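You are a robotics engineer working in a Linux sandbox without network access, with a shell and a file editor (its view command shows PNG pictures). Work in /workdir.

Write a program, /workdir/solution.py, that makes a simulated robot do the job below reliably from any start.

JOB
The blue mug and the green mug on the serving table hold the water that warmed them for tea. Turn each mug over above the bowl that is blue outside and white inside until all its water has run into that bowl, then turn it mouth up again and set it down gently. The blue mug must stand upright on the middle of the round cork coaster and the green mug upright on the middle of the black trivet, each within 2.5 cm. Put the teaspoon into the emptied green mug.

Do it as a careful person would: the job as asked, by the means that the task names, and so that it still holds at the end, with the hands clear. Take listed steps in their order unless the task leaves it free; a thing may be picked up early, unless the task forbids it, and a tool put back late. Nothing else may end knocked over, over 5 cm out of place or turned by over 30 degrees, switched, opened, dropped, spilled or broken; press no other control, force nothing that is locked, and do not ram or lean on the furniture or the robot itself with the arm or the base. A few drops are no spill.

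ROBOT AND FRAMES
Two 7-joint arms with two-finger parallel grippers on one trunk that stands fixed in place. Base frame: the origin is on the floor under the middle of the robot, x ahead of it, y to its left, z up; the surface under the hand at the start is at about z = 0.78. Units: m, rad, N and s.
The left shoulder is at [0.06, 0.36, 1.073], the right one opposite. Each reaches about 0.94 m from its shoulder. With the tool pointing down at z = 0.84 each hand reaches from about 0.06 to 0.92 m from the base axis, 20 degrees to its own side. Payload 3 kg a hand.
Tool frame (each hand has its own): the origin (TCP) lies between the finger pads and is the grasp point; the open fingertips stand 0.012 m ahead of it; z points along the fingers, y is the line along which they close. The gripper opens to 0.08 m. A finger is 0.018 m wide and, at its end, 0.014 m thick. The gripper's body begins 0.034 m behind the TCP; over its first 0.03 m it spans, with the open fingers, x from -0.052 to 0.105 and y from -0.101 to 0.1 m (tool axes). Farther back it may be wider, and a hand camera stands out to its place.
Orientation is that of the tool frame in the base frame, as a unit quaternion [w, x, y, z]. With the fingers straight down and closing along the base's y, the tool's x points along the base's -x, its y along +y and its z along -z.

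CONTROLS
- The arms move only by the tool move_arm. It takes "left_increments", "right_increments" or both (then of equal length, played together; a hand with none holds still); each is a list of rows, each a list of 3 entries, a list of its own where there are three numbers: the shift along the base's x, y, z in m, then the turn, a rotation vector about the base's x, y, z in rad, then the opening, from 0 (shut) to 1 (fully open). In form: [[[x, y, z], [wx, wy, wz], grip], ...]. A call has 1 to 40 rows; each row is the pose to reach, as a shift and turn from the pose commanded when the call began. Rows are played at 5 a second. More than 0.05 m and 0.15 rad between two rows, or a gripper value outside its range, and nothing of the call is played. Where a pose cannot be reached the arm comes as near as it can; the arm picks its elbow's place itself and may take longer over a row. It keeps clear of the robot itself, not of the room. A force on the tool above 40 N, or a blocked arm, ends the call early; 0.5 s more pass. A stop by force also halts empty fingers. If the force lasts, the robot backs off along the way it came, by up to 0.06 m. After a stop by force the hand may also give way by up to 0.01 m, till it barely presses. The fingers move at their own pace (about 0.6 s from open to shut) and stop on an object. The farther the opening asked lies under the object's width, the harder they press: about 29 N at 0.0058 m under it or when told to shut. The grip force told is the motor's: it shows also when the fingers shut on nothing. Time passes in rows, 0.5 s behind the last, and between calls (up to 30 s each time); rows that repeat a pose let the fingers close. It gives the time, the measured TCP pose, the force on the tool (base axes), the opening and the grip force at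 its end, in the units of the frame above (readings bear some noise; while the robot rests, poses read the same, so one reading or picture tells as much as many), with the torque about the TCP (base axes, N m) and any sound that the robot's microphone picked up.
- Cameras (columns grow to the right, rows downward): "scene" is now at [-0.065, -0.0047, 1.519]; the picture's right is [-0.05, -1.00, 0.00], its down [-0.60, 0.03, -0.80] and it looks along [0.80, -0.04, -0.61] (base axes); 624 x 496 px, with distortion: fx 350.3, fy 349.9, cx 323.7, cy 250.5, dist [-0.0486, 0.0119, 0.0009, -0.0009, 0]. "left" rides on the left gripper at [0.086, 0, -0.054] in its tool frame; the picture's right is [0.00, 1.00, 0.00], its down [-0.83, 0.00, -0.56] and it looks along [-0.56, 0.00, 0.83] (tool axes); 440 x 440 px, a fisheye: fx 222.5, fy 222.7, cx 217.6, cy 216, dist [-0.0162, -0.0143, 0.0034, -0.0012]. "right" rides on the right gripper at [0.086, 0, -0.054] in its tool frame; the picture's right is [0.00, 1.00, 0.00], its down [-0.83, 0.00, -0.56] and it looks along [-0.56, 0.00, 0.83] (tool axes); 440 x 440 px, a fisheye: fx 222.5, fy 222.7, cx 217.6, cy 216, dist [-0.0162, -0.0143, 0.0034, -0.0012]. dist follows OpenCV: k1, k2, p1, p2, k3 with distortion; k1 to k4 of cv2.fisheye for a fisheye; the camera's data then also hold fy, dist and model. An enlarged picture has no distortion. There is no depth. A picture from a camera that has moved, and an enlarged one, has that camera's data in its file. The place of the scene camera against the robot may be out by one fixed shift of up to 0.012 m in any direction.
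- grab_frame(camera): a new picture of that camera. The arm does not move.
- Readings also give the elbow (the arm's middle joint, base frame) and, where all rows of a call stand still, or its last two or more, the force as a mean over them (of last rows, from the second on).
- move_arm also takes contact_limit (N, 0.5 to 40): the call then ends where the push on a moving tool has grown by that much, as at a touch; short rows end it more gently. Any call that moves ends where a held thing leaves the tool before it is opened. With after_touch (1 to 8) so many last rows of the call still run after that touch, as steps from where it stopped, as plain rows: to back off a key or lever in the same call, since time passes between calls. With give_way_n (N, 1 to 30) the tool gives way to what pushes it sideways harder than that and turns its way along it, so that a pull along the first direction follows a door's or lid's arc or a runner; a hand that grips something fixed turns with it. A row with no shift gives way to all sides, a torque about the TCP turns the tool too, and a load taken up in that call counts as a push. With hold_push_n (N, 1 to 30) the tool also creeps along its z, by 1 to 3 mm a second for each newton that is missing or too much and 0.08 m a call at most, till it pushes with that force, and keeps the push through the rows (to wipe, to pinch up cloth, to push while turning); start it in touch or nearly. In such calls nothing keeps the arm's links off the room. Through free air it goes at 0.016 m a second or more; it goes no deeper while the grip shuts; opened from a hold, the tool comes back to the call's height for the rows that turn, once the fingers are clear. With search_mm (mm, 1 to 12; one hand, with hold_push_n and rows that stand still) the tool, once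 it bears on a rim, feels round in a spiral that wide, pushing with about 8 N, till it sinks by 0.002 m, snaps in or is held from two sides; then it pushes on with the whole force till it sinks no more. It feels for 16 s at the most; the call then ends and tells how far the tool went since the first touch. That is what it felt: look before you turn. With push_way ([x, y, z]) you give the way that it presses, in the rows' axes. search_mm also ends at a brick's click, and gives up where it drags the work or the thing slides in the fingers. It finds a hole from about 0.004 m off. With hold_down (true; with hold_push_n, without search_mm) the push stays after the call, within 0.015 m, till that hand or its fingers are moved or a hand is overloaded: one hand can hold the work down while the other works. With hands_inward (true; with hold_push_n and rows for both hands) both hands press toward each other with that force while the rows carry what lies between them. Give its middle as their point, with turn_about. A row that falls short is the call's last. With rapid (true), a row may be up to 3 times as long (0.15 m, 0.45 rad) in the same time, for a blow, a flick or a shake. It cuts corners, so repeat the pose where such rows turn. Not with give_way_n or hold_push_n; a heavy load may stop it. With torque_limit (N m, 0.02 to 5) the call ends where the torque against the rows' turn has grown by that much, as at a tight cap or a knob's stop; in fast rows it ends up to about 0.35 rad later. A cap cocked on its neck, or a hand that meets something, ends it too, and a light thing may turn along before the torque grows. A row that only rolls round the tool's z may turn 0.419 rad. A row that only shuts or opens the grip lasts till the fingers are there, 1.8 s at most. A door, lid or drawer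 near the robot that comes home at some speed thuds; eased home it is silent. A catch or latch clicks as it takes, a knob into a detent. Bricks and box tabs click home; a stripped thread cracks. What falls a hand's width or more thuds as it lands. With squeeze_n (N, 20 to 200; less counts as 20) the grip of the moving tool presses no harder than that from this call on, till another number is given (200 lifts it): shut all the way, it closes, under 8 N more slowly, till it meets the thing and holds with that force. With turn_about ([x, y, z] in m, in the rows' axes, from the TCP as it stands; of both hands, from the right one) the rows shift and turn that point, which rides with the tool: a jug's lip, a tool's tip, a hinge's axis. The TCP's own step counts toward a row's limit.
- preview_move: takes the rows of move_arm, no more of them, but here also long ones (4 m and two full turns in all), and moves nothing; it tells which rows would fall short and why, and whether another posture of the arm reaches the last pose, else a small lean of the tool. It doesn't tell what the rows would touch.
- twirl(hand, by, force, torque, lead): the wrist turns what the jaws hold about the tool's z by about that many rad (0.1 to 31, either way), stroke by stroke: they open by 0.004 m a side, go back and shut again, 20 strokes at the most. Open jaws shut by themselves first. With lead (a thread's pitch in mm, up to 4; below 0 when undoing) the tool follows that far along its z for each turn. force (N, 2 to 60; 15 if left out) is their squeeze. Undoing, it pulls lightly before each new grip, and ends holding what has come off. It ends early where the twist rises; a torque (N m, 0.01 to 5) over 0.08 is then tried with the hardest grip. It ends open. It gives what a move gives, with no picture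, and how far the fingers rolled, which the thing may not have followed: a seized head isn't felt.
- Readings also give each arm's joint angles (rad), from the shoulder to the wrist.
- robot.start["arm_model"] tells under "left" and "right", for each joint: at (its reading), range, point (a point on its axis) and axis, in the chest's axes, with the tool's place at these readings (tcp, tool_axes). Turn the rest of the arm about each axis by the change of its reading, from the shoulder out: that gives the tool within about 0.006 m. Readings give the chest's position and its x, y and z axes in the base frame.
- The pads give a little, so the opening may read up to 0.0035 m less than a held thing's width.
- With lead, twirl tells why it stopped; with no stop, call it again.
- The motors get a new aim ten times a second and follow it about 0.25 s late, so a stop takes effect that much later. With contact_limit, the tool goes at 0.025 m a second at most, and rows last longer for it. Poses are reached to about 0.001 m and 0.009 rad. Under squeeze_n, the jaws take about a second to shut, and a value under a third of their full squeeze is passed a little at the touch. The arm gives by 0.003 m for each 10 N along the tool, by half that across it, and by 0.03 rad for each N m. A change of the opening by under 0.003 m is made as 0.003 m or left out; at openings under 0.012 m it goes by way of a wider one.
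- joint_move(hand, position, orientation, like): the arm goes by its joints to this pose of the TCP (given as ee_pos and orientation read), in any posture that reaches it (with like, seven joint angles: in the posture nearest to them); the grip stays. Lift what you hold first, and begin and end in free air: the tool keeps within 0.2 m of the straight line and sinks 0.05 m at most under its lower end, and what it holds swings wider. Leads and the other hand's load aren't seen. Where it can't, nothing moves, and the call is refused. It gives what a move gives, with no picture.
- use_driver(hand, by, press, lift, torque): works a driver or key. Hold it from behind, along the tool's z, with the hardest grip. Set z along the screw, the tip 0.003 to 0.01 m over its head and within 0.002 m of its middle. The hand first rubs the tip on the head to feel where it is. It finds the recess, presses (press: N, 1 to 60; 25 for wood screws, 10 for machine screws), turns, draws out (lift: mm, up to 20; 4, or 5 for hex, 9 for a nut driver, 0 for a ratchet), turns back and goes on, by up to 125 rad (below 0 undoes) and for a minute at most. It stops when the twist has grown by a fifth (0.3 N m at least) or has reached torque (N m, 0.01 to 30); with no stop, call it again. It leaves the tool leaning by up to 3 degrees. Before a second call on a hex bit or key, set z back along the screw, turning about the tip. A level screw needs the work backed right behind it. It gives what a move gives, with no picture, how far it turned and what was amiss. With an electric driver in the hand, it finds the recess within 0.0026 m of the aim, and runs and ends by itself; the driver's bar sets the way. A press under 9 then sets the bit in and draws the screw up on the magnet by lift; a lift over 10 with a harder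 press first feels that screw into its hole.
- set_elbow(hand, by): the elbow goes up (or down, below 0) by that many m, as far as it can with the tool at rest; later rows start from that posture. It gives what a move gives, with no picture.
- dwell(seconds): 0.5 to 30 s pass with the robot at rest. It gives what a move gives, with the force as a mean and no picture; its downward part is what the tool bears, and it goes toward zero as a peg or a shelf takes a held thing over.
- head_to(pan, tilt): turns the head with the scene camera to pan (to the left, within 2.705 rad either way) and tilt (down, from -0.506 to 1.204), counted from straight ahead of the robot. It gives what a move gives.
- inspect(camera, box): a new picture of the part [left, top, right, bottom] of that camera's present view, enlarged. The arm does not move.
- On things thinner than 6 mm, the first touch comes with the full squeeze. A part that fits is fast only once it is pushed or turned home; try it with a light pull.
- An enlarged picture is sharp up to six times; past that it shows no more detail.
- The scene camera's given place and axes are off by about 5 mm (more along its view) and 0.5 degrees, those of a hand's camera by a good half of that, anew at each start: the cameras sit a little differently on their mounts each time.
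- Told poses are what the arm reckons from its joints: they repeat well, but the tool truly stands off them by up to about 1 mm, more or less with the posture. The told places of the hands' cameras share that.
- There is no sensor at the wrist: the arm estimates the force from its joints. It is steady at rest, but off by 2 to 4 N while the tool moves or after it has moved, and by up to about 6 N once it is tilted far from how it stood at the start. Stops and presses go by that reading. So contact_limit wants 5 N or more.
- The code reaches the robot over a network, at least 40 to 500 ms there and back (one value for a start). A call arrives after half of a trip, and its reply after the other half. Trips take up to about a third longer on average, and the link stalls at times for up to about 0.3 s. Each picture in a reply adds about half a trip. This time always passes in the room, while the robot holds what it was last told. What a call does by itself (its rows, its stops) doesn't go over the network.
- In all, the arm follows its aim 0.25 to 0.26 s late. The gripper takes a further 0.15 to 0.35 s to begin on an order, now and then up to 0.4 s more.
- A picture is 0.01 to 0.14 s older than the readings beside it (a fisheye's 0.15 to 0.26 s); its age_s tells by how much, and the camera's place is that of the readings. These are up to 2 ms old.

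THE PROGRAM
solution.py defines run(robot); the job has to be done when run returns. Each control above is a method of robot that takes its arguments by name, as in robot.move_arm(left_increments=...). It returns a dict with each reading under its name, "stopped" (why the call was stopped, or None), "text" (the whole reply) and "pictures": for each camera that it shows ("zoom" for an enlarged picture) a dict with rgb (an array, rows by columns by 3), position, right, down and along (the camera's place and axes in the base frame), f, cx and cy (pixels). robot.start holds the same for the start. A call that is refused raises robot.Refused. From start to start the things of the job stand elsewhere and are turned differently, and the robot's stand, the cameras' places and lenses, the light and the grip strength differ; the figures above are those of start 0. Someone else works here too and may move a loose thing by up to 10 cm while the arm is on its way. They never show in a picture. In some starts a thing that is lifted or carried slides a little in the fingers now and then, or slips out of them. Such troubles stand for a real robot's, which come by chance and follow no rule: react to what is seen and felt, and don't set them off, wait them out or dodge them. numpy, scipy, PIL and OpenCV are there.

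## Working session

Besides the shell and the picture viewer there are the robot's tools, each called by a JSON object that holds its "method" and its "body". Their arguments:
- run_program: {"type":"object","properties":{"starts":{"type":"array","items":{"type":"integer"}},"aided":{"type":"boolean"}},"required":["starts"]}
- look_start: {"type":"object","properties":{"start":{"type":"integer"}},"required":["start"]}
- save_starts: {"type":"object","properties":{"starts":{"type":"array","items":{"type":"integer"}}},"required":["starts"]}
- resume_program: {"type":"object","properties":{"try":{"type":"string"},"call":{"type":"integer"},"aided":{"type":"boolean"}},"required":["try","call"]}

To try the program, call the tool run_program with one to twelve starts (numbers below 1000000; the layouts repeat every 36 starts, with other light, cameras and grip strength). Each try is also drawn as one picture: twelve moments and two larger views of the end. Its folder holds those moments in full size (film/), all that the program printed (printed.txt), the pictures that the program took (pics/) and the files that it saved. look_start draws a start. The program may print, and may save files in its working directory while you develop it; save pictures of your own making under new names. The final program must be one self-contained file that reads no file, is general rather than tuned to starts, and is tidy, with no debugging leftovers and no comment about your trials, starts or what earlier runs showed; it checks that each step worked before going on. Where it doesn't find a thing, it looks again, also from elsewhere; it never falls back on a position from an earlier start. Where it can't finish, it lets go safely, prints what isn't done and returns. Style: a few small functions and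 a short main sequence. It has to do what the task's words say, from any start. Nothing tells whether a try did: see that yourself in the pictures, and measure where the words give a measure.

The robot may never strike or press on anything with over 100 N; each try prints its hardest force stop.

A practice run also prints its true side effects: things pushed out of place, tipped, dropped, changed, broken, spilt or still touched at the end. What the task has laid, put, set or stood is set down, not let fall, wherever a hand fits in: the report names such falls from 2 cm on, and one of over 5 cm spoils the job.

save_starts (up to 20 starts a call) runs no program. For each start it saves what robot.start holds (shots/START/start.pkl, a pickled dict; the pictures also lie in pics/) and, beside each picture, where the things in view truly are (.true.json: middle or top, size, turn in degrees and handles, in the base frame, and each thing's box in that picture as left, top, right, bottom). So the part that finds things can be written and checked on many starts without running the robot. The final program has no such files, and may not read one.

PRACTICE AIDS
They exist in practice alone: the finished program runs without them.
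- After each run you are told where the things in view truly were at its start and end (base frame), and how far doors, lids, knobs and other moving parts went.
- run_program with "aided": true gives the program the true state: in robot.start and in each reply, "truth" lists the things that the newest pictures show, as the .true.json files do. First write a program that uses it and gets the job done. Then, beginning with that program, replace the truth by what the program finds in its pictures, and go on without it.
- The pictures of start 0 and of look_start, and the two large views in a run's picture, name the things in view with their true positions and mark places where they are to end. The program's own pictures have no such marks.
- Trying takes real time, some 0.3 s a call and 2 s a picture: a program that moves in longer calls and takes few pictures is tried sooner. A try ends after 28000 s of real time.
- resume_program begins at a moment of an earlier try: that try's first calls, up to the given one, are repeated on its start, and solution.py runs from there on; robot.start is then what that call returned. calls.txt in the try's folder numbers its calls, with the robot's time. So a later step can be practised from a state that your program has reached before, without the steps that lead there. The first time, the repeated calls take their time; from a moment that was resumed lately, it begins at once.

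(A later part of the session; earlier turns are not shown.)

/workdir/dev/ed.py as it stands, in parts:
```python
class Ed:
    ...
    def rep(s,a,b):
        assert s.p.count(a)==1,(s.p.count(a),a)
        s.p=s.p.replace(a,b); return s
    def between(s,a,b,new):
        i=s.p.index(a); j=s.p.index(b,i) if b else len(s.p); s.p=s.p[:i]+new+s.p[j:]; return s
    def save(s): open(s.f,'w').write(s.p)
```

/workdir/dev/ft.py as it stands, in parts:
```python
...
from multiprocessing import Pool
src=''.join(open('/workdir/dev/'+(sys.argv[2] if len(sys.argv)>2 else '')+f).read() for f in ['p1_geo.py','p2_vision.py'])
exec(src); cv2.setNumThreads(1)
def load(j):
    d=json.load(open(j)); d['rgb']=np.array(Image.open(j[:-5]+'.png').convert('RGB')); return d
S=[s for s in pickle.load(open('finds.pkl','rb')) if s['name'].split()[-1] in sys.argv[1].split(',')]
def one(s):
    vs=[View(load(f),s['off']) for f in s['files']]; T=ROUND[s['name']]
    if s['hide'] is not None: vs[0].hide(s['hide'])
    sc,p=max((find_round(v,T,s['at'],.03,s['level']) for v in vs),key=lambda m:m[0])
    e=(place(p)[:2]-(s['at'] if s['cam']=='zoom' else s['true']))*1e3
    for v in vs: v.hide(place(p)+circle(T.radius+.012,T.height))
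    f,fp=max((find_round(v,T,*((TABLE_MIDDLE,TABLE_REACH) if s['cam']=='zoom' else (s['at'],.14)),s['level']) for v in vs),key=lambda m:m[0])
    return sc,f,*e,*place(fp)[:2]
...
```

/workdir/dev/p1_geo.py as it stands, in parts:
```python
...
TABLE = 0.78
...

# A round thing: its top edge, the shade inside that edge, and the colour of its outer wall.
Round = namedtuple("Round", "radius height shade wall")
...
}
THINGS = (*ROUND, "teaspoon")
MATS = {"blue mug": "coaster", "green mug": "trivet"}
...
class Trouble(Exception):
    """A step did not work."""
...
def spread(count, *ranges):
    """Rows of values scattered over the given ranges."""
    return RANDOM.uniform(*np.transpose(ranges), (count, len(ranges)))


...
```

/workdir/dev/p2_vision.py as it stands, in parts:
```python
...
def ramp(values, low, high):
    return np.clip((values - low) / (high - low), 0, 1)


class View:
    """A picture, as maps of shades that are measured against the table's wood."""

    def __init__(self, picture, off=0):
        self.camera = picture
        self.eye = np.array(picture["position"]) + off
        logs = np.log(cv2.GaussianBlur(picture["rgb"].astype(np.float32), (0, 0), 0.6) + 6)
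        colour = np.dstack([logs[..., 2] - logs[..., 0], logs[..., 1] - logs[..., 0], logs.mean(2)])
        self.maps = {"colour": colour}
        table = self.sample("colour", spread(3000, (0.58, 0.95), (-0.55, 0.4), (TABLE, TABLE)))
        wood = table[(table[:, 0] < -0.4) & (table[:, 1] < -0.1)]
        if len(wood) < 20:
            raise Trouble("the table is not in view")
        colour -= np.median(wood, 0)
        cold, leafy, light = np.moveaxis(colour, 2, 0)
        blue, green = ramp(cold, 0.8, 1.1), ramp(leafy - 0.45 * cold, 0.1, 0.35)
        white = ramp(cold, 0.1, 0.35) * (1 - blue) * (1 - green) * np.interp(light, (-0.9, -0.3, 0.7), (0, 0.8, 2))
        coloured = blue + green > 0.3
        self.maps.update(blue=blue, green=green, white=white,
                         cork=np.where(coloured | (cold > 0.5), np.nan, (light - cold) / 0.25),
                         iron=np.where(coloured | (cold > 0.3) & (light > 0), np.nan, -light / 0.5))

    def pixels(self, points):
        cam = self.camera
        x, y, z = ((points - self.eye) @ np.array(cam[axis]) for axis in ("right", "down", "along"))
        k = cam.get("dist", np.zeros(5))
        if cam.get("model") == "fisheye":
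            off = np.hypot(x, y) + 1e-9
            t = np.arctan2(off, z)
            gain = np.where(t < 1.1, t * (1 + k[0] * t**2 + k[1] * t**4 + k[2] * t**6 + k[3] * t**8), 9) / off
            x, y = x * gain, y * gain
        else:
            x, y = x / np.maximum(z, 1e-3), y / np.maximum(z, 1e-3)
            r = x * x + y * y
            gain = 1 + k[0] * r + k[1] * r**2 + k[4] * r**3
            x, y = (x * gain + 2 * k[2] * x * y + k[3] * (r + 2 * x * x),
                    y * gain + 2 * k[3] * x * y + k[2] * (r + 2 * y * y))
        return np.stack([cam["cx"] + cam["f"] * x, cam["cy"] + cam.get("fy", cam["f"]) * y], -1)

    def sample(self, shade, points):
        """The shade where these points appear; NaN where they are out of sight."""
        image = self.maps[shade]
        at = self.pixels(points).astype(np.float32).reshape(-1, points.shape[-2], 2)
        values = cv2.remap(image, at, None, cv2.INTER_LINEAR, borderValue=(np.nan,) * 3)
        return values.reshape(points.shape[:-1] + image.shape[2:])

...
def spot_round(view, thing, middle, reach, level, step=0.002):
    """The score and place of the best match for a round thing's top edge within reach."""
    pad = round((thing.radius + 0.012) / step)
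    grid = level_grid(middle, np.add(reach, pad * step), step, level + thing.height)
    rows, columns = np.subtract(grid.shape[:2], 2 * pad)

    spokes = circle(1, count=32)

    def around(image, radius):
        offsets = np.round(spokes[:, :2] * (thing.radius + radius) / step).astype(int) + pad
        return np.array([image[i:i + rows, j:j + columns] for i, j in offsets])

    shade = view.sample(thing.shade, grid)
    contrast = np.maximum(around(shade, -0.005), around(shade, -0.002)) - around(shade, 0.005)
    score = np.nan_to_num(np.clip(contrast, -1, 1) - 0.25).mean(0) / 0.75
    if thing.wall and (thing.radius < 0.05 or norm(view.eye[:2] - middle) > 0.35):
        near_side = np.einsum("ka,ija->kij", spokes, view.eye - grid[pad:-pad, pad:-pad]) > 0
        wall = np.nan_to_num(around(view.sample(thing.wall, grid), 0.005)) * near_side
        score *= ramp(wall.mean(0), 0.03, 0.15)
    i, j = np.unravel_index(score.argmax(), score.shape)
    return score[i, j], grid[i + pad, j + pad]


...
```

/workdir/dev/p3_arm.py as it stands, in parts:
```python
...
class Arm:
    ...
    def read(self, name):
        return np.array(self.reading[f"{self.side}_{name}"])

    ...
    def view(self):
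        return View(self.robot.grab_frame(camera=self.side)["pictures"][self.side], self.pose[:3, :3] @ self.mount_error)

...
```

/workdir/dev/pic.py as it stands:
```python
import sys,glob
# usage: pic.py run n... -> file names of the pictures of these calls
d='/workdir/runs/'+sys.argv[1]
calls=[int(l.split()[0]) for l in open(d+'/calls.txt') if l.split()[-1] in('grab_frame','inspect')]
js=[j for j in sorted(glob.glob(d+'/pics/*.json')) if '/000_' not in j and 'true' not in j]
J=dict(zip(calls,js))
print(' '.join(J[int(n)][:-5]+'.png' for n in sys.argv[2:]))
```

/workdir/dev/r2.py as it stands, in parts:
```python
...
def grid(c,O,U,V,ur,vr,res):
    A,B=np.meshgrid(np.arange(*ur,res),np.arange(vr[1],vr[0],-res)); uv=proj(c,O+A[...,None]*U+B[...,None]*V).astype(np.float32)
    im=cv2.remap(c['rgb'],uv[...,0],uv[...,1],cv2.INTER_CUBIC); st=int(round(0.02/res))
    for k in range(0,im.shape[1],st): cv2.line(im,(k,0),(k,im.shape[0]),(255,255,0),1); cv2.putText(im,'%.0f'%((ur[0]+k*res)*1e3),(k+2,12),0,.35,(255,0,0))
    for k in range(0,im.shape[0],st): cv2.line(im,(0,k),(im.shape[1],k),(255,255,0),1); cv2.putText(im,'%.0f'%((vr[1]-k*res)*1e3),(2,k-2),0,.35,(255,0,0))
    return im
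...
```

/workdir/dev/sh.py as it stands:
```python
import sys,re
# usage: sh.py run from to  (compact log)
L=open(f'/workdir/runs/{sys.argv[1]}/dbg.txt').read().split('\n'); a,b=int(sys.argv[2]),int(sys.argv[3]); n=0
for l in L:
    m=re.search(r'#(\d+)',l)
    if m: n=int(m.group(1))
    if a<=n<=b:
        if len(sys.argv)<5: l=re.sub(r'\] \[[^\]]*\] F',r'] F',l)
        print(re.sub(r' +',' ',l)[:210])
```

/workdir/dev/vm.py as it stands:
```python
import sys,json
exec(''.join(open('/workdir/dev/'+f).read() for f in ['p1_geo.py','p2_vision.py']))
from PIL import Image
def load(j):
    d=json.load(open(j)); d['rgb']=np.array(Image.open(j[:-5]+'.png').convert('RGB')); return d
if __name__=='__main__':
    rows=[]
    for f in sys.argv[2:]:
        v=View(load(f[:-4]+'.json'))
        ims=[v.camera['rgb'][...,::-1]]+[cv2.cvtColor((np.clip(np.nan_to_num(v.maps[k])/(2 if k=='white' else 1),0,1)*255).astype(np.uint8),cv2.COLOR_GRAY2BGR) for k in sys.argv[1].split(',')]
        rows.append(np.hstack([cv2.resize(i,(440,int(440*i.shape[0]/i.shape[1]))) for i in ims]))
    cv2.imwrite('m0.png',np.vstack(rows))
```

```bash
cd /workdir/dev; export OMP_NUM_THREADS=1; python3 - <<'E'
from ed import Ed
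Ed('p2_vision.py' if 'class View' in open('p2_vision.py').read() else 'p1_geo.py').between("""        table = self.sample("colour", spread(3000""","""        cold, leafy, light =""",'''        colour -= self.wood()
''').rep('''    def pixels(self, points):''','''    def wood(self):
        """The colour of the bare table: the warmest that covers much of it. A gripper's body fills the picture's foot."""
        rays = spread(3000, (0.58, 0.95), (-0.55, 0.4), (TABLE, TABLE)) - self.eye
        table = self.sample("colour", self.eye + rays[rays @ self.camera["down"] < 0.8 * rays @ self.camera["along"]])
        warm = table[(table[:, 0] < -0.4) & (table[:, 1] < -0.1)]
        if len(warm) < 20:
            raise Trouble("the table is not in view")
        return np.median(warm[warm[:, 0] < np.quantile(warm[:, 0], 0.1) + 0.2], 0)

    def pixels(self, points):''').save()
E
cat ed.py; grep -n "def __init__(self, picture" -A28 p*.py | head -50;  python3 ft.py mug,bowl,coaster,trivet
```

```text
class Ed:
    def __init__(s,f): s.f='/workdir/dev/'+f; s.p=open(s.f).read()
    def rep(s,a,b):
        assert s.p.count(a)==1,(s.p.count(a),a)
        s.p=s.p.replace(a,b); return s
    def between(s,a,b,new):
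        i=s.p.index(a); j=s.p.index(b,i) if b else len(s.p); s.p=s.p[:i]+new+s.p[j:]; return s
    def save(s): open(s.f,'w').write(s.p)
p2_vision.py:10:    def __init__(self, picture, off=0):
p2_vision.py-11-        self.camera = picture
p2_vision.py-12-        self.eye = np.array(picture["position"]) + off
p2_vision.py-13-        logs = np.log(cv2.GaussianBlur(picture["rgb"].astype(np.float32), (0, 0), 0.6) + 6)
p2_vision.py-14-        colour = np.dstack([logs[..., 2] - logs[..., 0], logs[..., 1] - logs[..., 0], logs.mean(2)])
p2_vision.py-15-        self.maps = {"colour": colour}
p2_vision.py-16-        colour -= self.wood()
p2_vision.py-17-        cold, leafy, light = np.moveaxis(colour, 2, 0)
p2_vision.py-18-        blue, green = ramp(cold, 0.8, 1.1), ramp(leafy - 0.45 * cold, 0.1, 0.35)
p2_vision.py-19-        white = ramp(cold, 0.1, 0.35) * (1 - blue) * (1 - green) * np.interp(light, (-0.9, -0.3, 0.7), (0, 0.8, 2))
p2_vision.py-20-        coloured = blue + green > 0.3
p2_vision.py-21-        self.maps.update(blue=blue, green=green, white=white,
p2_vision.py-22-                         cork=np.where(coloured | (cold > 0.5), np.nan, (light - cold) / 0.25),
p2_vision.py-23-                         iron=np.where(coloured | (cold > 0.3) & (light > 0), np.nan, -light / 0.5))
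p2_vision.py-24-
p2_vision.py-25-    def wood(self):
p2_vision.py-26-        """The colour of the bare table: the warmest that covers much of it. A gripper's body fills the picture's foot."""
p2_vision.py-27-        rays = spread(3000, (0.58, 0.95), (-0.55, 0.4), (TABLE, TABLE)) - self.eye
p2_vision.py-28-        table = self.sample("colour", self.eye + rays[rays @ self.camera["down"] < 0.8 * rays @ self.camera["along"]])
p2_vision.py-29-        warm = table[(table[:, 0] < -0.4) & (table[:, 1] < -0.1)]
p2_vision.py-30-        if len(warm) < 20:
p2_vision.py-31-            raise Trouble("the table is not in view")
p2_vision.py-32-        return np.median(warm[warm[:, 0] < np.quantile(warm[:, 0], 0.1) + 0.2], 0)
p2_vision.py-33-
p2_vision.py-34-    def pixels(self, points):
p2_vision.py-35-        cam = self.camera
p2_vision.py-36-        x, y, z = ((points - self.eye) @ np.array(cam[axis]) for axis in ("right", "down", "along"))
p2_vision.py-37-        k = cam.get("dist", np.zeros(5))
p2_vision.py-38-        if cam.get("model") == "fisheye":
('blue mug', False) 38 true [0.44 0.82 0.95] false [0.02 0.09 0.27] err [ 1.14 -0.08] [1.13 1.  ] [4.21 1.86]
    low [('027_start11:12', 0.44), ('012_start24:14', 0.73), ('023_start11:12', 0.76)] false [('027_start14:12', array([0.83, 0.18])), ('023_start9:12', array([0.86, 0.21]))]
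('blue mug', True) 36 true [0.77 0.85 0.93] false [0.15 0.2  0.22] err [-0.3   0.26] [0.49 0.4 ] [1.91 1.01]
    low [('023_start6:7', 0.77), ('027_start14:7', 0.81), ('027_start5:7', 0.82)] false [('012_start1:7', array([0.79, 0.04])), ('018_start40:43', array([ 0.86, -0.07]))]
('bowl', False) 43 true [0.42 0.46 0.55] false [0.1  0.24 0.31] err [-0.45  0.81] [1.06 1.96] [2.56 4.21]
    low [('012_start1:62', 0.42), ('012_start3:26', 0.44), ('027_start5:61', 0.45)] false [('023_start7:71', array([0.99, 0.06])), ('023_start7:67', array([0.99, 0.06]))]
('bowl', True) 25 true [0.53 0.76 0.96] false [0.04 0.14 0.14] err [0.2  0.33] [0.38 0.44] [1.13 1.31]
    low [('012_start3:138', 0.53), ('012_start3:154', 0.53), ('027_start14:7', 0.75)] false [('027_start11:7', array([0.95, 0.07])), ('012_start3:7', array([0.89, 0.4 ]))]
('coaster', False) 16 true [0.55 0.71 0.84] false [0.17 0.31 0.31] err [0.04 0.78] [1.03 1.49] [2.58 3.54]
    low [('027_start11:32', 0.55), ('012_start1:33', 0.65), ('018_start3:32', 0.77)] false [('018_start3:32', array([0.6 , 0.45])), ('023_start21:32', array([0.65, 0.45]))]
('coaster', True) 21 true [0.18 0.29 0.8 ] false [0.28 0.35 0.37] err [0.13 0.11] [6.83 0.76] [32.19  2.99]
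    low [('023_start9:91', 0.18), ('023_start21:45', 0.2), ('018_start24:42', 0.29)] false [('027_start14:7', array([ 0.58, -0.26])), ('023_start9:91', array([0.63, 0.46]))]
('green mug', False) 54 true [0.66 0.76 0.93] false [0.01 0.08 0.23] err [0.69 0.41] [1.38 1.05] [3.25 3.76]
    low [('012_start3:113', 0.66), ('018_start1:111', 0.7), ('018_start1:84', 0.71)] false [('023_start11:95', array([ 0.61, -0.13])), ('023_start8:102', array([ 0.74, -0.29]))]
('green mug', True) 35 true [0.61 0.82 0.95] false [0.   0.08 0.2 ] err [-0.1   0.16] [0.38 0.34] [1.18 0.99]
    low [('023_start11:7', 0.61), ('023_start11:123', 0.76), ('023_start7:7', 0.8)] false [('023_start6:7', array([ 0.76, -0.13])), ('012_start24:7', array([ 0.77, -0.18]))]
('trivet', False) 15 true [0.37 0.47 0.57] false [0.   0.08 0.11] err [-0.15  0.87] [0.95 3.06] [ 2.13 11.91]
    low [('027_start2:86', 0.37), ('018_start3:69', 0.47), ('027_start5:68', 0.47)] false [('023_start11:140', array([ 0.57, -0.33])), ('012_start2:70', array([ 0.72, -0.41]))]
('trivet', True) 39 true [0.51 0.62 0.7 ] false [0.23 0.29 0.32] err [ 0.36 -0.  ] [2.51 1.74] [10.52  5.44]
    low [('027_start2:99', 0.51), ('027_start17:75', 0.51), ('012_start2:83', 0.56)] false [('023_start11:153', array([0.76, 0.19])), ('023_start11:7', array([0.76, 0.19]))]
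```

```bash
cd /workdir/dev; export OMP_NUM_THREADS=1; python3 vm.py white,iron $(python3 pic.py 027_start2 112 86) $(python3 pic.py 027_start11 12)
```

```text
(no output)
```

View /workdir/dev/m0.png

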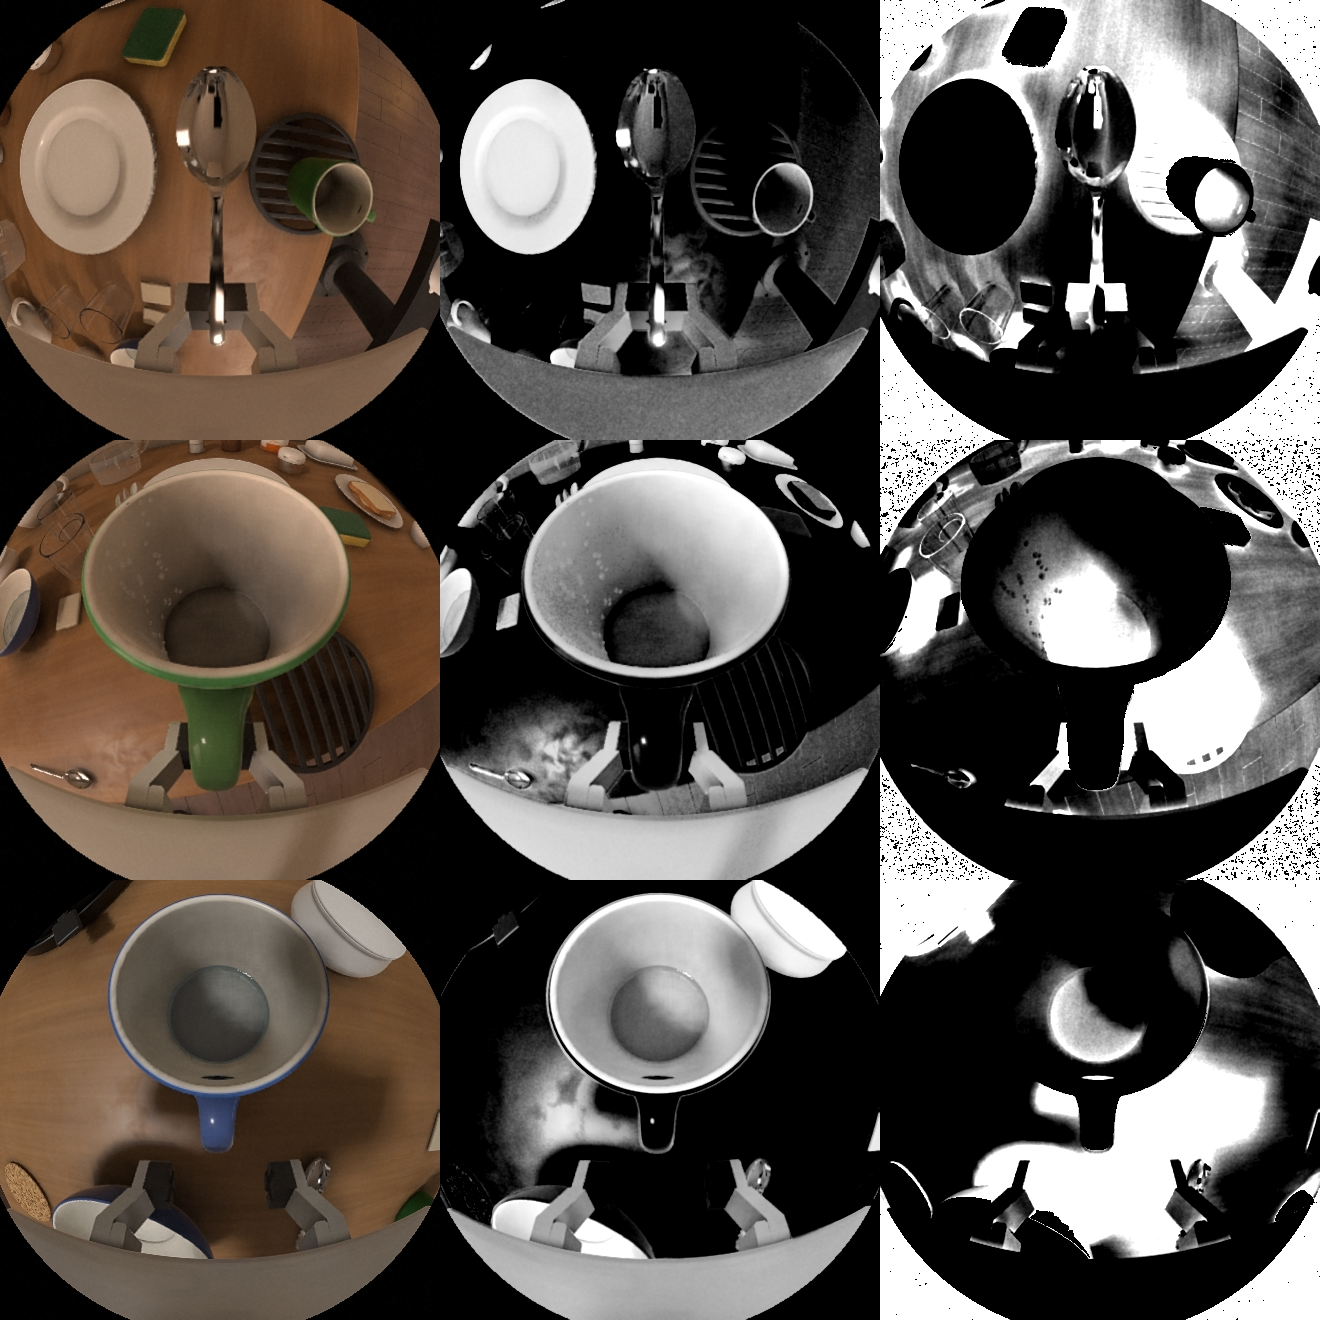

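```bash
cd /workdir/dev; export OMP_NUM_THREADS=1; python3 - <<'E'
from ed import Ed
Ed('p1_geo.py').between('# A round thing:','THINGS =','''# A round thing: its top edge, the shade inside that edge, its outer wall's colour and from how far aside that shows.
Round = namedtuple("Round", "radius height shade wall aside")
ROUND = {
    "coaster": Round(0.05, 0.006, "cork", None, None),
    "trivet": Round(0.09, 0.018, "iron", None, None),
    "bowl": Round(0.074, 0.068, "white", "blue", 0.35),
    "blue mug": Round(0.0395, 0.095, "white", "blue", 0.07),
    "green mug": Round(0.0395, 0.095, "white", "green", 0.07),
}
''').save()
Ed('p2_vision.py').between("    if thing.wall and (thing.radius","    i, j = np.unravel_index(score.argmax(), score.shape)\n    return score[i, j]",'''    if thing.wall:
        to_eye = (view.eye - grid[pad:-pad, pad:-pad]) * (1, 1, 0)
        wall = np.nan_to_num(around(view.sample(thing.wall, grid), 0.005)) * (np.einsum("ka,ija->kij", spokes, to_eye) > 0)
        score *= np.where(norm(to_eye, axis=-1) < thing.aside, 1, ramp(wall.mean(0), 0.03, 0.15))
''').rep('''    rows, columns = np.subtract(grid.shape[:2], 2 * pad)

    spokes''','''    rows, columns = np.subtract(grid.shape[:2], 2 * pad)
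    spokes''').save()
E
python3 ft.py mug,bowl | grep -v "^ "; mkdir -p t; for v in "(0.5 * cold - light) / 0.5" "(cold - light) / 0.6" "(cold - 0.5 * light) / 0.4" "(cold - 0.25 * light) / 0.3"; do cp p1_geo.py t/; sed "s|np.nan, -light / 0.5|np.nan, $v|" p2_vision.py > t/p2_vision.py; echo "$v"; python3 ft.py trivet t/; done
```

```text
('blue mug', False) 38 true [0.79 0.83 0.95] false [0.12 0.19 0.27] err [ 1.15 -0.08] [1.14 1.  ] [4.19 1.86]
('blue mug', True) 36 true [0.77 0.85 0.93] false [0.15 0.2  0.22] err [-0.3   0.26] [0.49 0.4 ] [1.91 1.02]
('bowl', False) 43 true [0.42 0.46 0.56] false [0.1  0.24 0.31] err [-0.41  0.78] [1.06 1.96] [2.56 4.2 ]
('bowl', True) 25 true [0.53 0.76 0.96] false [0.04 0.14 0.14] err [0.19 0.33] [0.39 0.46] [1.13 1.32]
('green mug', False) 54 true [0.68 0.81 0.94] false [0.12 0.23 0.34] err [0.69 0.41] [1.38 1.05] [3.24 3.77]
('green mug', True) 35 true [0.61 0.82 0.95] false [0.   0.08 0.2 ] err [-0.1   0.16] [0.38 0.34] [1.17 1.  ]
(0.5 * cold - light) / 0.5
('trivet', False) 15 true [0.47 0.52 0.67] false [0.   0.09 0.1 ] err [-0.06  0.67] [1.02 1.21] [2.33 2.57]
    low [('027_start2:86', 0.47), ('027_start5:68', 0.51), ('018_start3:69', 0.53)] false [('023_start11:140', array([ 0.57, -0.33])), ('012_start1:70', array([ 0.66, -0.43]))]
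('trivet', True) 39 true [0.67 0.69 0.79] false [0.23 0.29 0.33] err [2.23 0.44] [3.47 2.04] [11.6   5.29]
    low [('023_start7:91', 0.67), ('023_start9:171', 0.69), ('027_start11:85', 0.69)] false [('023_start9:171', array([0.89, 0.14])), ('023_start11:153', array([0.76, 0.19]))]
(cold - light) / 0.6
('trivet', False) 15 true [0.47 0.52 0.69] false [0.   0.07 0.08] err [-0.05  0.77] [1.02 1.19] [2.3  2.71]
    low [('027_start2:86', 0.47), ('027_start5:68', 0.51), ('018_start3:69', 0.53)] false [('012_start2:70', array([ 0.72, -0.41])), ('023_start7:78', array([ 0.69, -0.2 ]))]
('trivet', True) 39 true [0.66 0.71 0.8 ] false [0.2  0.28 0.32] err [4.17 0.19] [3.76 2.36] [14.17  5.56]
    low [('023_start7:91', 0.66), ('023_start9:171', 0.69), ('023_start21:142', 0.71)] false [('023_start9:171', array([0.89, 0.14])), ('023_start11:153', array([0.76, 0.19]))]
(cold - 0.5 * light) / 0.4
('trivet', False) 15 true [0.47 0.52 0.67] false [0.   0.08 0.09] err [0.02 1.08] [0.99 1.17] [2.23 2.87]
    low [('027_start2:86', 0.47), ('027_start5:68', 0.51), ('018_start3:69', 0.53)] false [('012_start1:70', array([ 0.66, -0.43])), ('012_start2:70', array([ 0.72, -0.41]))]
('trivet', True) 39 true [0.64 0.71 0.79] false [0.17 0.25 0.28] err [ 7.03 -0.46] [3.58 2.3 ] [14.69  5.86]
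    low [('023_start21:142', 0.64), ('027_start21:132', 0.66), ('023_start7:91', 0.69)] false [('027_start9:7', array([0.89, 0.13])), ('023_start9:7', array([0.89, 0.13]))]
(cold - 0.25 * light) / 0.3
('trivet', False) 15 true [0.46 0.53 0.65] false [0.   0.08 0.09] err [0.18 1.6 ] [0.91 1.18] [2.15 3.28]
    low [('027_start2:86', 0.46), ('027_start5:68', 0.52), ('018_start3:69', 0.53)] false [('012_start1:70', array([ 0.66, -0.43])), ('018_start3:69', array([ 0.68, -0.35]))]
('trivet', True) 39 true [0.67 0.71 0.76] false [0.21 0.25 0.28] err [ 7.15 -0.78] [3.35 2.29] [14.73  6.09]
    low [('023_start21:142', 0.67), ('027_start21:7', 0.68), ('027_start21:132', 0.68)] false [('023_start11:153', array([0.8 , 0.22])), ('027_start21:7', array([0.95, 0.08]))]
```

```bash
cd /workdir/dev; export OMP_NUM_THREADS=1; python3 - <<'E'
from ed import Ed
Ed('ft.py').rep("(s['at'] if s['cam']=='zoom' else s['true']))*1e3","s['true']-(off(s) if s['cam']=='zoom' else 0))*1e3").rep("def one(s):","""A=[s for s in pickle.load(open('finds.pkl','rb')) if s['cam']=='zoom' and 'mug' in s['name']]
def off(s):
    c=[a for a in A if a['tag'].split(':')[0].split('_')[1]==s['tag'].split(':')[0].split('_')[1]]
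    a=min(c,key=lambda a:norm(a['true']-s['true'])); return a['at']-a['true']
def one(s):""").save()
E
for v in "-light / 0.5" "(0.5 * cold - light) / 0.5" "(cold - light) / 0.6" "(cold - 0.5 * light) / 0.4" ; do cp p1_geo.py t/; sed "s|np.nan, -light / 0.5|np.nan, $v|" p2_vision.py > t/p2_vision.py; echo "$v"; python3 ft.py trivet t/ | grep "True"; done; python3 ft.py coaster,bowl | grep True
```

```text
-light / 0.5
('trivet', True) 39 true [0.51 0.62 0.7 ] false [0.23 0.29 0.32] err [-5.71  0.29] [2.93 1.74] [12.37  4.78]
(0.5 * cold - light) / 0.5
('trivet', True) 39 true [0.67 0.69 0.79] false [0.23 0.29 0.33] err [-3.99  0.59] [1.55 1.18] [8.1  3.22]
(cold - light) / 0.6
('trivet', True) 39 true [0.66 0.71 0.8 ] false [0.2  0.28 0.32] err [-2.05  0.76] [1.39 1.03] [5.25 2.42]
(cold - 0.5 * light) / 0.4
('trivet', True) 39 true [0.64 0.71 0.79] false [0.17 0.25 0.28] err [-1.1   0.22] [1.77 1.24] [4.68 2.62]
('bowl', True) 25 true [0.53 0.76 0.96] false [0.04 0.14 0.14] err [-1.05  1.71] [1.34 1.81] [4.63 4.47]
('coaster', True) 21 true [0.18 0.29 0.8 ] false [0.28 0.35 0.37] err [-0.27  0.17] [1.51 0.65] [5.08 2.36]
```

```bash
cd /workdir/dev; python3 - <<'E'
from ed import Ed
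Ed('p2_vision.py').rep("np.nan, -light / 0.5","np.nan, (cold - light) / 0.6").save()
E
ls ../runs/027_start2; head -5 ../runs/027_start2/calls.txt; for r in ../runs/02[3-7]*; do echo "$(basename $r): $(cat $r/printed.txt | sed 's/Trying to [^:]*: the//' | sort | uniq -c | tr '\n' ';' | tr -s ' ' | cut -c1-330)"; done
```

```text
calls.txt
dbg.txt
film
film.png
log.pkl
pics
printed.txt
solution.py
1 4.5 s joint_move
2 8.2 s joint_move
3 9.4 s head_to
4 9.5 s grab_frame
5 9.6 s inspect
023_start10:  1 arm has no room for that.; 1 teaspoon is not where the hand was going.; 1 Done.;
023_start11:  1 blue mug has slid in the fingers.; 5 blue mug is nowhere to be seen.; 1 green mug has slid in the fingers.; 1 Not done: empty the blue mug and stand it on the coaster; put the teaspoon into the green mug.; 6 Trying to put the teaspoon into the green mug: neither arm can take the teaspoon where it has to go.;
023_start21:  5 coaster is nowhere to be seen.; 1 Not done: empty the blue mug and stand it on the coaster; put the teaspoon into the green mug.; 4 Trying to put the teaspoon into the green mug: neither arm can take the teaspoon where it has to go.;
023_start5:  1 blue mug has slipped out of the fingers.; 5 blue mug is nowhere to be seen.; 5 green mug has slid in the fingers.; 7 green mug is nowhere to be seen.; 1 Not done: empty the blue mug and stand it on the coaster; empty the green mug and stand it on the trivet; put the teaspoon into the green mug.;
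023_start6:  1 Done.;
023_start7:  1 Done.;
023_start8:  1 blue mug has slipped out of the fingers.; 1 blue mug is not where the hand was going.; 1 Not done: empty the blue mug and stand it on the coaster.; 4 Trying to empty the blue mug and stand it on the coaster: neither arm can take the blue mug where it has to go.;
023_start9:  2 coaster is not where it was.; 3 coaster is nowhere to be seen.; 1 Not done: empty the blue mug and stand it on the coaster.;
024_start5:  1 0 112s z 0.929 handle-tcp [-7.1 0.6 15.6] tilt 0 op 0.0139 28.8; 1 0 54s z 0.929 handle-tcp [-6.4 -0.4 15.6] tilt 0 op 0.0139 28.9; 1 1 116s z 0.930 handle-tcp [-6.7 -0.2 14.9] tilt 0 op 0.0139 28.7; 1 1 57s z 0.929 handle-tcp [-5.9 -0.1 15. ] tilt 0 op 0.0139 28.8; 1 2 119s z 0.929 handle-tcp [-7.3 0.1 15.3] tilt 0 op 0.0139
024_start8:  1 0 48s z 0.931 handle-tcp [-7.9 -0.3 15.4] tilt 1 op 0.0139 34.1; 1 1 51s z 0.930 handle-tcp [-7.9 -0.1 15.3] tilt 1 op 0.0139 34.1; 1 2 53s z 0.931 handle-tcp [-7.7 -0.2 15.3] tilt 1 op 0.0139 34.0; 1 3 56s z 0.931 handle-tcp [-7.8 0. 15.2] tilt 1 op 0.0139 33.9; 1 blue mug up 46s z 0.930 handle-tcp [-8.3 0. 15.5] tilt 0 op 0
025_start11:  1 b 0 (-1,-1,t17) (-1,-1,t16); 1 b 1 (-2,-3,t17) (-2,-3,t17); 1 b 10 (-2,-3,t14) (-2,-2,t15); 1 b 11 (-4,-3,t13) (-3,-3,t14); 1 b 12 (-1,-2,t17) (-0,-2,t16); 1 b 13 (-2,-3,t16) (-2,-3,t17); 1 b 2 (-2,-3,t14) (-2,-3,t15); 1 b 3 (-2,-2,t14) (-2,-3,t15); 1 b 4 (-1,-3,t14) (-2,-2,t15); 1 b 5 (-1,-2,t16) (-1,-2,t17); 1 b 6 (-3,-3,t1
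025_start14:  1 b 0 (-5,0,t0) (-6,1,t0); 1 b 1 LOST z0.094 stopped in row 10 (l(43,-117,t89); 1 blue mug tipped; 1 g 0 (-22,-31,t53) (-21,-31,t53) LOST z0.090 stopped in row 4 (ri(-23,-29,t51); 1 green mug tipped;
025_start2:  1 b 0 (-6,-0,t1) (-6,0,t1); 1 b 1 (-6,-0,t0) (-6,1,t2); 1 b 10 (-6,1,t1) (-6,1,t0); 1 b 11 (-13,-30,t4) (-14,-30,t4); 1 b 12 (-6,0,t5) (-5,1,t8); 1 b 13 (-6,1,t0) (-6,0,t0); 1 b 2 (-6,-0,t0) (-6,0,t0); 1 b 3 (-5,1,t4) (-5,0,t7); 1 b 4 (-6,-0,t1) (-7,0,t0); 1 b 5 (-12,-33,t3) (-12,-32,t3); 1 b 6 (-7,1,t1) (-6,0,t0); 1 b 7 (-5,0,
025_start8:  1 b 0 (-6,1,t1) (-5,0,t1); 1 b 1 (-5,-0,t0) (-6,0,t0); 1 b 10 (-13,-33,t9) (-13,-33,t9); 1 b 11 (-6,1,t0) (-6,1,t0); 1 b 12 (-6,-0,t0) (-6,1,t0); 1 b 13 (-5,1,t0) (-2,2,t12); 1 b 2 (-5,0,t0) (-5,0,t0); 1 b 3 (-6,1,t0) (-6,0,t0); 1 b 4 (-6,1,t0) (-5,1,t0); 1 b 5 (-5,1,t1) (-6,1,t0); 1 b 6 (-5,1,t3) (-6,1,t3); 1 b 7 (-13,-34,t4) 
026_start14:  1 blue mug tipped 8;
026_start17: 
026_start2:  1 blue mug tipped 20; 1 green mug tipped 11; 1 the left arm was stopped: stopped in row 7 (left hand): the arm was blocked (hand on something outside); the commanded pose is now the measured one; 1 the right arm falls short;
026_start20: 
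026_start23:  1 blue mug tipped 14; 1 green mug tipped 1; 1 the left arm falls short;
026_start26: 
026_start5: 
026_start8:  1 the left arm falls short;
027_start11:  1 Not done: put the teaspoon into the green mug.; 7 Trying to put the teaspoon into the green mug: neither arm can take the teaspoon where it has to go.;
027_start14:  1 blue mug has slipped out of the fingers.; 15 bowl is nowhere to be seen.; 8 green mug is not empty yet.; 1 Not done: empty the blue mug and stand it on the coaster; empty the green mug and stand it on the trivet; put the teaspoon into the green mug.;
027_start17:  1 Done.;
027_start2:  1 blue mug has slid in the fingers.; 3 green mug is not where it was.; 1 teaspoon has slipped out of the fingers.; 4 teaspoon is not where the hand was going.; 1 Not done: put the teaspoon into the green mug.;
027_start21:  1 green mug has slid in the fingers.; 1 Not done: put the teaspoon into the green mug.; 6 Trying to put the teaspoon into the green mug: neither arm can take the teaspoon where it has to go.;
027_start5:  1 Done.;
027_start8:  1 blue mug has slid in the fingers.; 1 green mug has slipped out of the fingers.; 15 green mug is nowhere to be seen.; 1 Not done: empty the green mug and stand it on the trivet; put the teaspoon into the green mug.;
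027_start9:  1 Done.;
```

```bash
cd /workdir; python3 dev/sh.py 027_start14 8 34 | cut -c1-200; python3 dev/sh.py 027_start21 45 75 | grep -v "find" | cut -c1-200
```

```text
 #8 34s joint l 0 [0.672 0.286 1.08 ] F [-0.1 3.8 1.4] op 0.0801 0.0 
 #9 36s move_ l 6 [0.672 0.287 0.968] F [0. 3.2 2.4] op 0.044 0.0 
 #10 find blue mug 0.96 [0.803 0.3 0.78 ] h 0 err [ 0.6 0.1 -47. ] yaw 180.0 tilt 0 z [0.78, 0.875]
 look blue mug off 21.3 heading 0.2
 #11 39s move_ l 10 [0.707 0.3 0.848] F [0.8 1.5 1.7] op 0.044 0.1 
 #12 find blue mug 0.89 [0.801 0.299 0.78 ] h 0 err [ -1. -1.2 -47. ] yaw 180.0 tilt 0 z [0.78, 0.875]
 look blue mug off 2.1 heading -0.3
 #13 43s move_ l 11 [0.733 0.299 0.82 ] F [0. 1.4 0.3] op 0.044 0.1 
 #14 45s move_ l 4 [0.734 0.299 0.82 ] F [0.4 2.6 0.4] op 0.0139 23.7 
 #15 48s move_ l 12 [0.733 0.3 0.93 ] F [-0.1 2. -4. ] op 0.0139 23.9 
 #16 held blue mug tcp [-69.485 1.623 41.517] dip 29.9 tilt 13 h -1 err [ 0.2 -0.3 -5.3] yaw 179.0 tilt 12 z [0.868, 0.985]
 #17 52s move_ l 11 [0.787 0.133 0.926] F [ 1. 3.8 -2.9] op 0.0139 23.9 
 plan room 0.35 cost -0.23 [-0.51 0.331 0.116 2.001 2.793 0.646 2.665 0.002]
 #18 58s joint l 0 [0.787 0.132 0.926] F [ 0.1 2.9 -2.8] op 0.0139 24.1 
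 #19 59s joint l 0 [0.787 0.133 0.926] F [ 0.3 2.8 -3.6] op 0.0139 23.9 
 #20 63s move_ l 13 [0.798 0.187 0.939] F [ 0.2 1.3 -2.8] op 0.0139 24.3 
 #21 held blue mug tcp [-64.199 3. 36.144] dip 25.2 tilt 21 h -6 err [-4.3 -2.4 -0.6] yaw 173.0 tilt 20 z [0.881, 1.005]
 #21 find bowl 0.53 [0.879 0.125 0.78 ] h 0 err [ -0.7 -0.1 -34. ] yaw 97.0 tilt 0 z [0.78, 0.848]
 look bowl off 19.5 heading 0.0
 #22 66s move_ l 8 [0.794 0.161 0.927] F [ 0.1 4.1 -2.6] op 0.0139 23.7 
 plan room 0.35 cost -0.26 [-0.275 0.523 -0.127 2.463 2.833 0.502 2.7 0. ]
 #23 72s joint l 0 [0.794 0.159 0.928] F [ 0.9 2. -3.3] op 0.0139 23.7 
 #24 76s move_ l 11 [0.808 0.187 0.935] F [ 0.9 2.1 -1.9] op 0.0139 23.9 
 #25 held blue mug tcp [-70.694 2.149 41.528] dip 26.6 tilt 21 h 3 err [ 1.8 -0.1 -2.4] yaw -178.0 tilt 21 z [0.883, 1.0]
 #25 find bowl 0.60 [0.879 0.125 0.78 ] h 0 err [ -0.8 -0.2 -34. ] yaw 97.0 tilt 0 z [0.78, 0.848]
 look bowl off 0.1 heading 0.0
 #26 82s move_ l 23 [0.834 0.206 0.96 ] F [ 1. 2.6 -1.5] op 0.0139 24.0 
 #27 87s move_ l 22 [0.809 0.127 0.984] F [ 1.2 3.3 -1.7] op 0.0139 24.3 
 #29 96s move_ l 27 [0.802 0.167 0.934] F [1.9 4.9 1.7] op 0.0 18.6 STOP stopped in row 25 (left hand): the held thing left the tool; the commanded pose is now the measured one 
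PRINT Trying to empty the blue mug and stand it on the coaster: the blue mug has slipped out of the fingers.
 #30 98s move_ l 4 [0.802 0.167 0.934] F [1.3 5.6 1.1] op 0.0141 0.1 
 #31 100s move_ l 7 [0.75 0.155 0.96 ] F [1. 3.4 0.4] op 0.0141 0.1 
 #32 102s move_ l 7 [0.7 0.154 1.081] F [-0.2 4. 0.5] op 0.044 0.1 
 #33 106s joint l 0 [0.6 0.6 1.08] F [0.4 2.2 0.8] op 0.044 0.1 
SURVEY unseen ['coaster'] ['blue mug 23', 'green mug 223']
 plan room 0.23 cost -0.17 [ 0.242 0.583 -0.687 0.257 2.826 2.75 0.937 2.667 0.009]
 #46 129s joint r 0 [ 0.618 -0.134 1.08 ] F [-1.9 -2.3 -1.4] op 0.0799 0.0 
 #47 131s move_ r 6 [ 0.617 -0.134 0.969] F [-1.6 -1.7 0.1] op 0.044 0.1 
 look green mug off 23.0 heading 0.3
 #49 134s move_ r 10 [ 0.653 -0.144 0.842] F [-2.9 -3.3 -2.2] op 0.044 0.2 
 look green mug off 0.8 heading 0.3
 #51 137s move_ r 11 [ 0.685 -0.144 0.82 ] F [-2.3 -1.7 -2.2] op 0.044 0.1 
 #52 139s move_ r 4 [ 0.685 -0.144 0.82 ] F [-2.8 -2.6 -2.4] op 0.0139 28.2 
 #53 142s move_ r 12 [ 0.685 -0.144 0.929] F [-2. -1.5 -6.1] op 0.014 28.1 
 #54 held green mug tcp [-62.215 -0.461 83.927] dip -7.2 tilt 41 h 1 err [-4.4 0.4 -9.9] yaw -179.0 tilt 40 z [0.797, 0.945]
PRINT Trying to empty the green mug and stand it on the trivet: the green mug has slid in the fingers.
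 #55 144s move_ r 7 [ 0.722 -0.144 0.922] F [-2.3 -3.1 -4.6] op 0.014 28.3 
 #56 held green mug tcp [-62.36 -0.016 83.198] dip -9.7 tilt 21 h -0 err [-1.8 0.3 -5.5] yaw 180.0 tilt 21 z [0.805, 0.936]
 #57 146s move_ r 4 [ 0.726 -0.144 0.906] F [-2. -1.7 -6. ] op 0.014 27.7 
 #58 149s move_ r 16 [ 0.726 -0.144 0.892] F [-2.4 -1.2 -5.5] op 0.014 27.9 STOP stopped in row 10 (right hand): the force on the tool changed by as much as was asked; the commanded pose now lies on t
 #59 151s move_ r 4 [ 0.725 -0.144 0.893] F [-3.9 -1. -1.4] op 0.0281 0.1 
 #60 153s move_ r 7 [ 0.667 -0.145 0.903] F [-2.4 -3. -0.5] op 0.028 0.0 
 #61 155s move_ r 8 [ 0.667 -0.144 1.08 ] F [-1.7 -3.7 -0.3] op 0.044 0.0 
 #62 157s joint r 0 [ 0.6 -0.6 1.08] F [-0.9 -1.9 -1.6] op 0.044 0.0 
SURVEY unseen ['coaster'] ['blue mug 23', 'green mug 225']
 plan room 0.20 cost -0.18 [ 0.463 0.608 -0.677 0.296 1.621 2.83 0.739 2.688 0.002]
 #68 178s joint r 0 [ 0.625 -0.134 1.08 ] F [-1.7 -2.3 -0.3] op 0.044 0.1 
 #69 180s move_ r 6 [ 0.623 -0.134 0.968] F [-2.3 -1.9 -1.6] op 0.044 0.0 
 look green mug off 22.2 heading 0.7
 #71 182s move_ r 10 [ 0.658 -0.144 0.843] F [-2.9 -1.5 -1.2] op 0.044 0.0 
 look green mug off 0.9 heading 0.8
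 #73 186s move_ r 12 [ 0.693 -0.144 0.82 ] F [-1.9 -3.2 -2.6] op 0.044 0.1 
 #74 188s move_ r 4 [ 0.693 -0.144 0.82 ] F [-1.8 -3.3 -2.3] op 0.0139 27.7 
 #75 190s move_ r 12 [ 0.693 -0.144 0.93 ] F [-1.6 -1.3 -5. ] op 0.0139 27.5 
```

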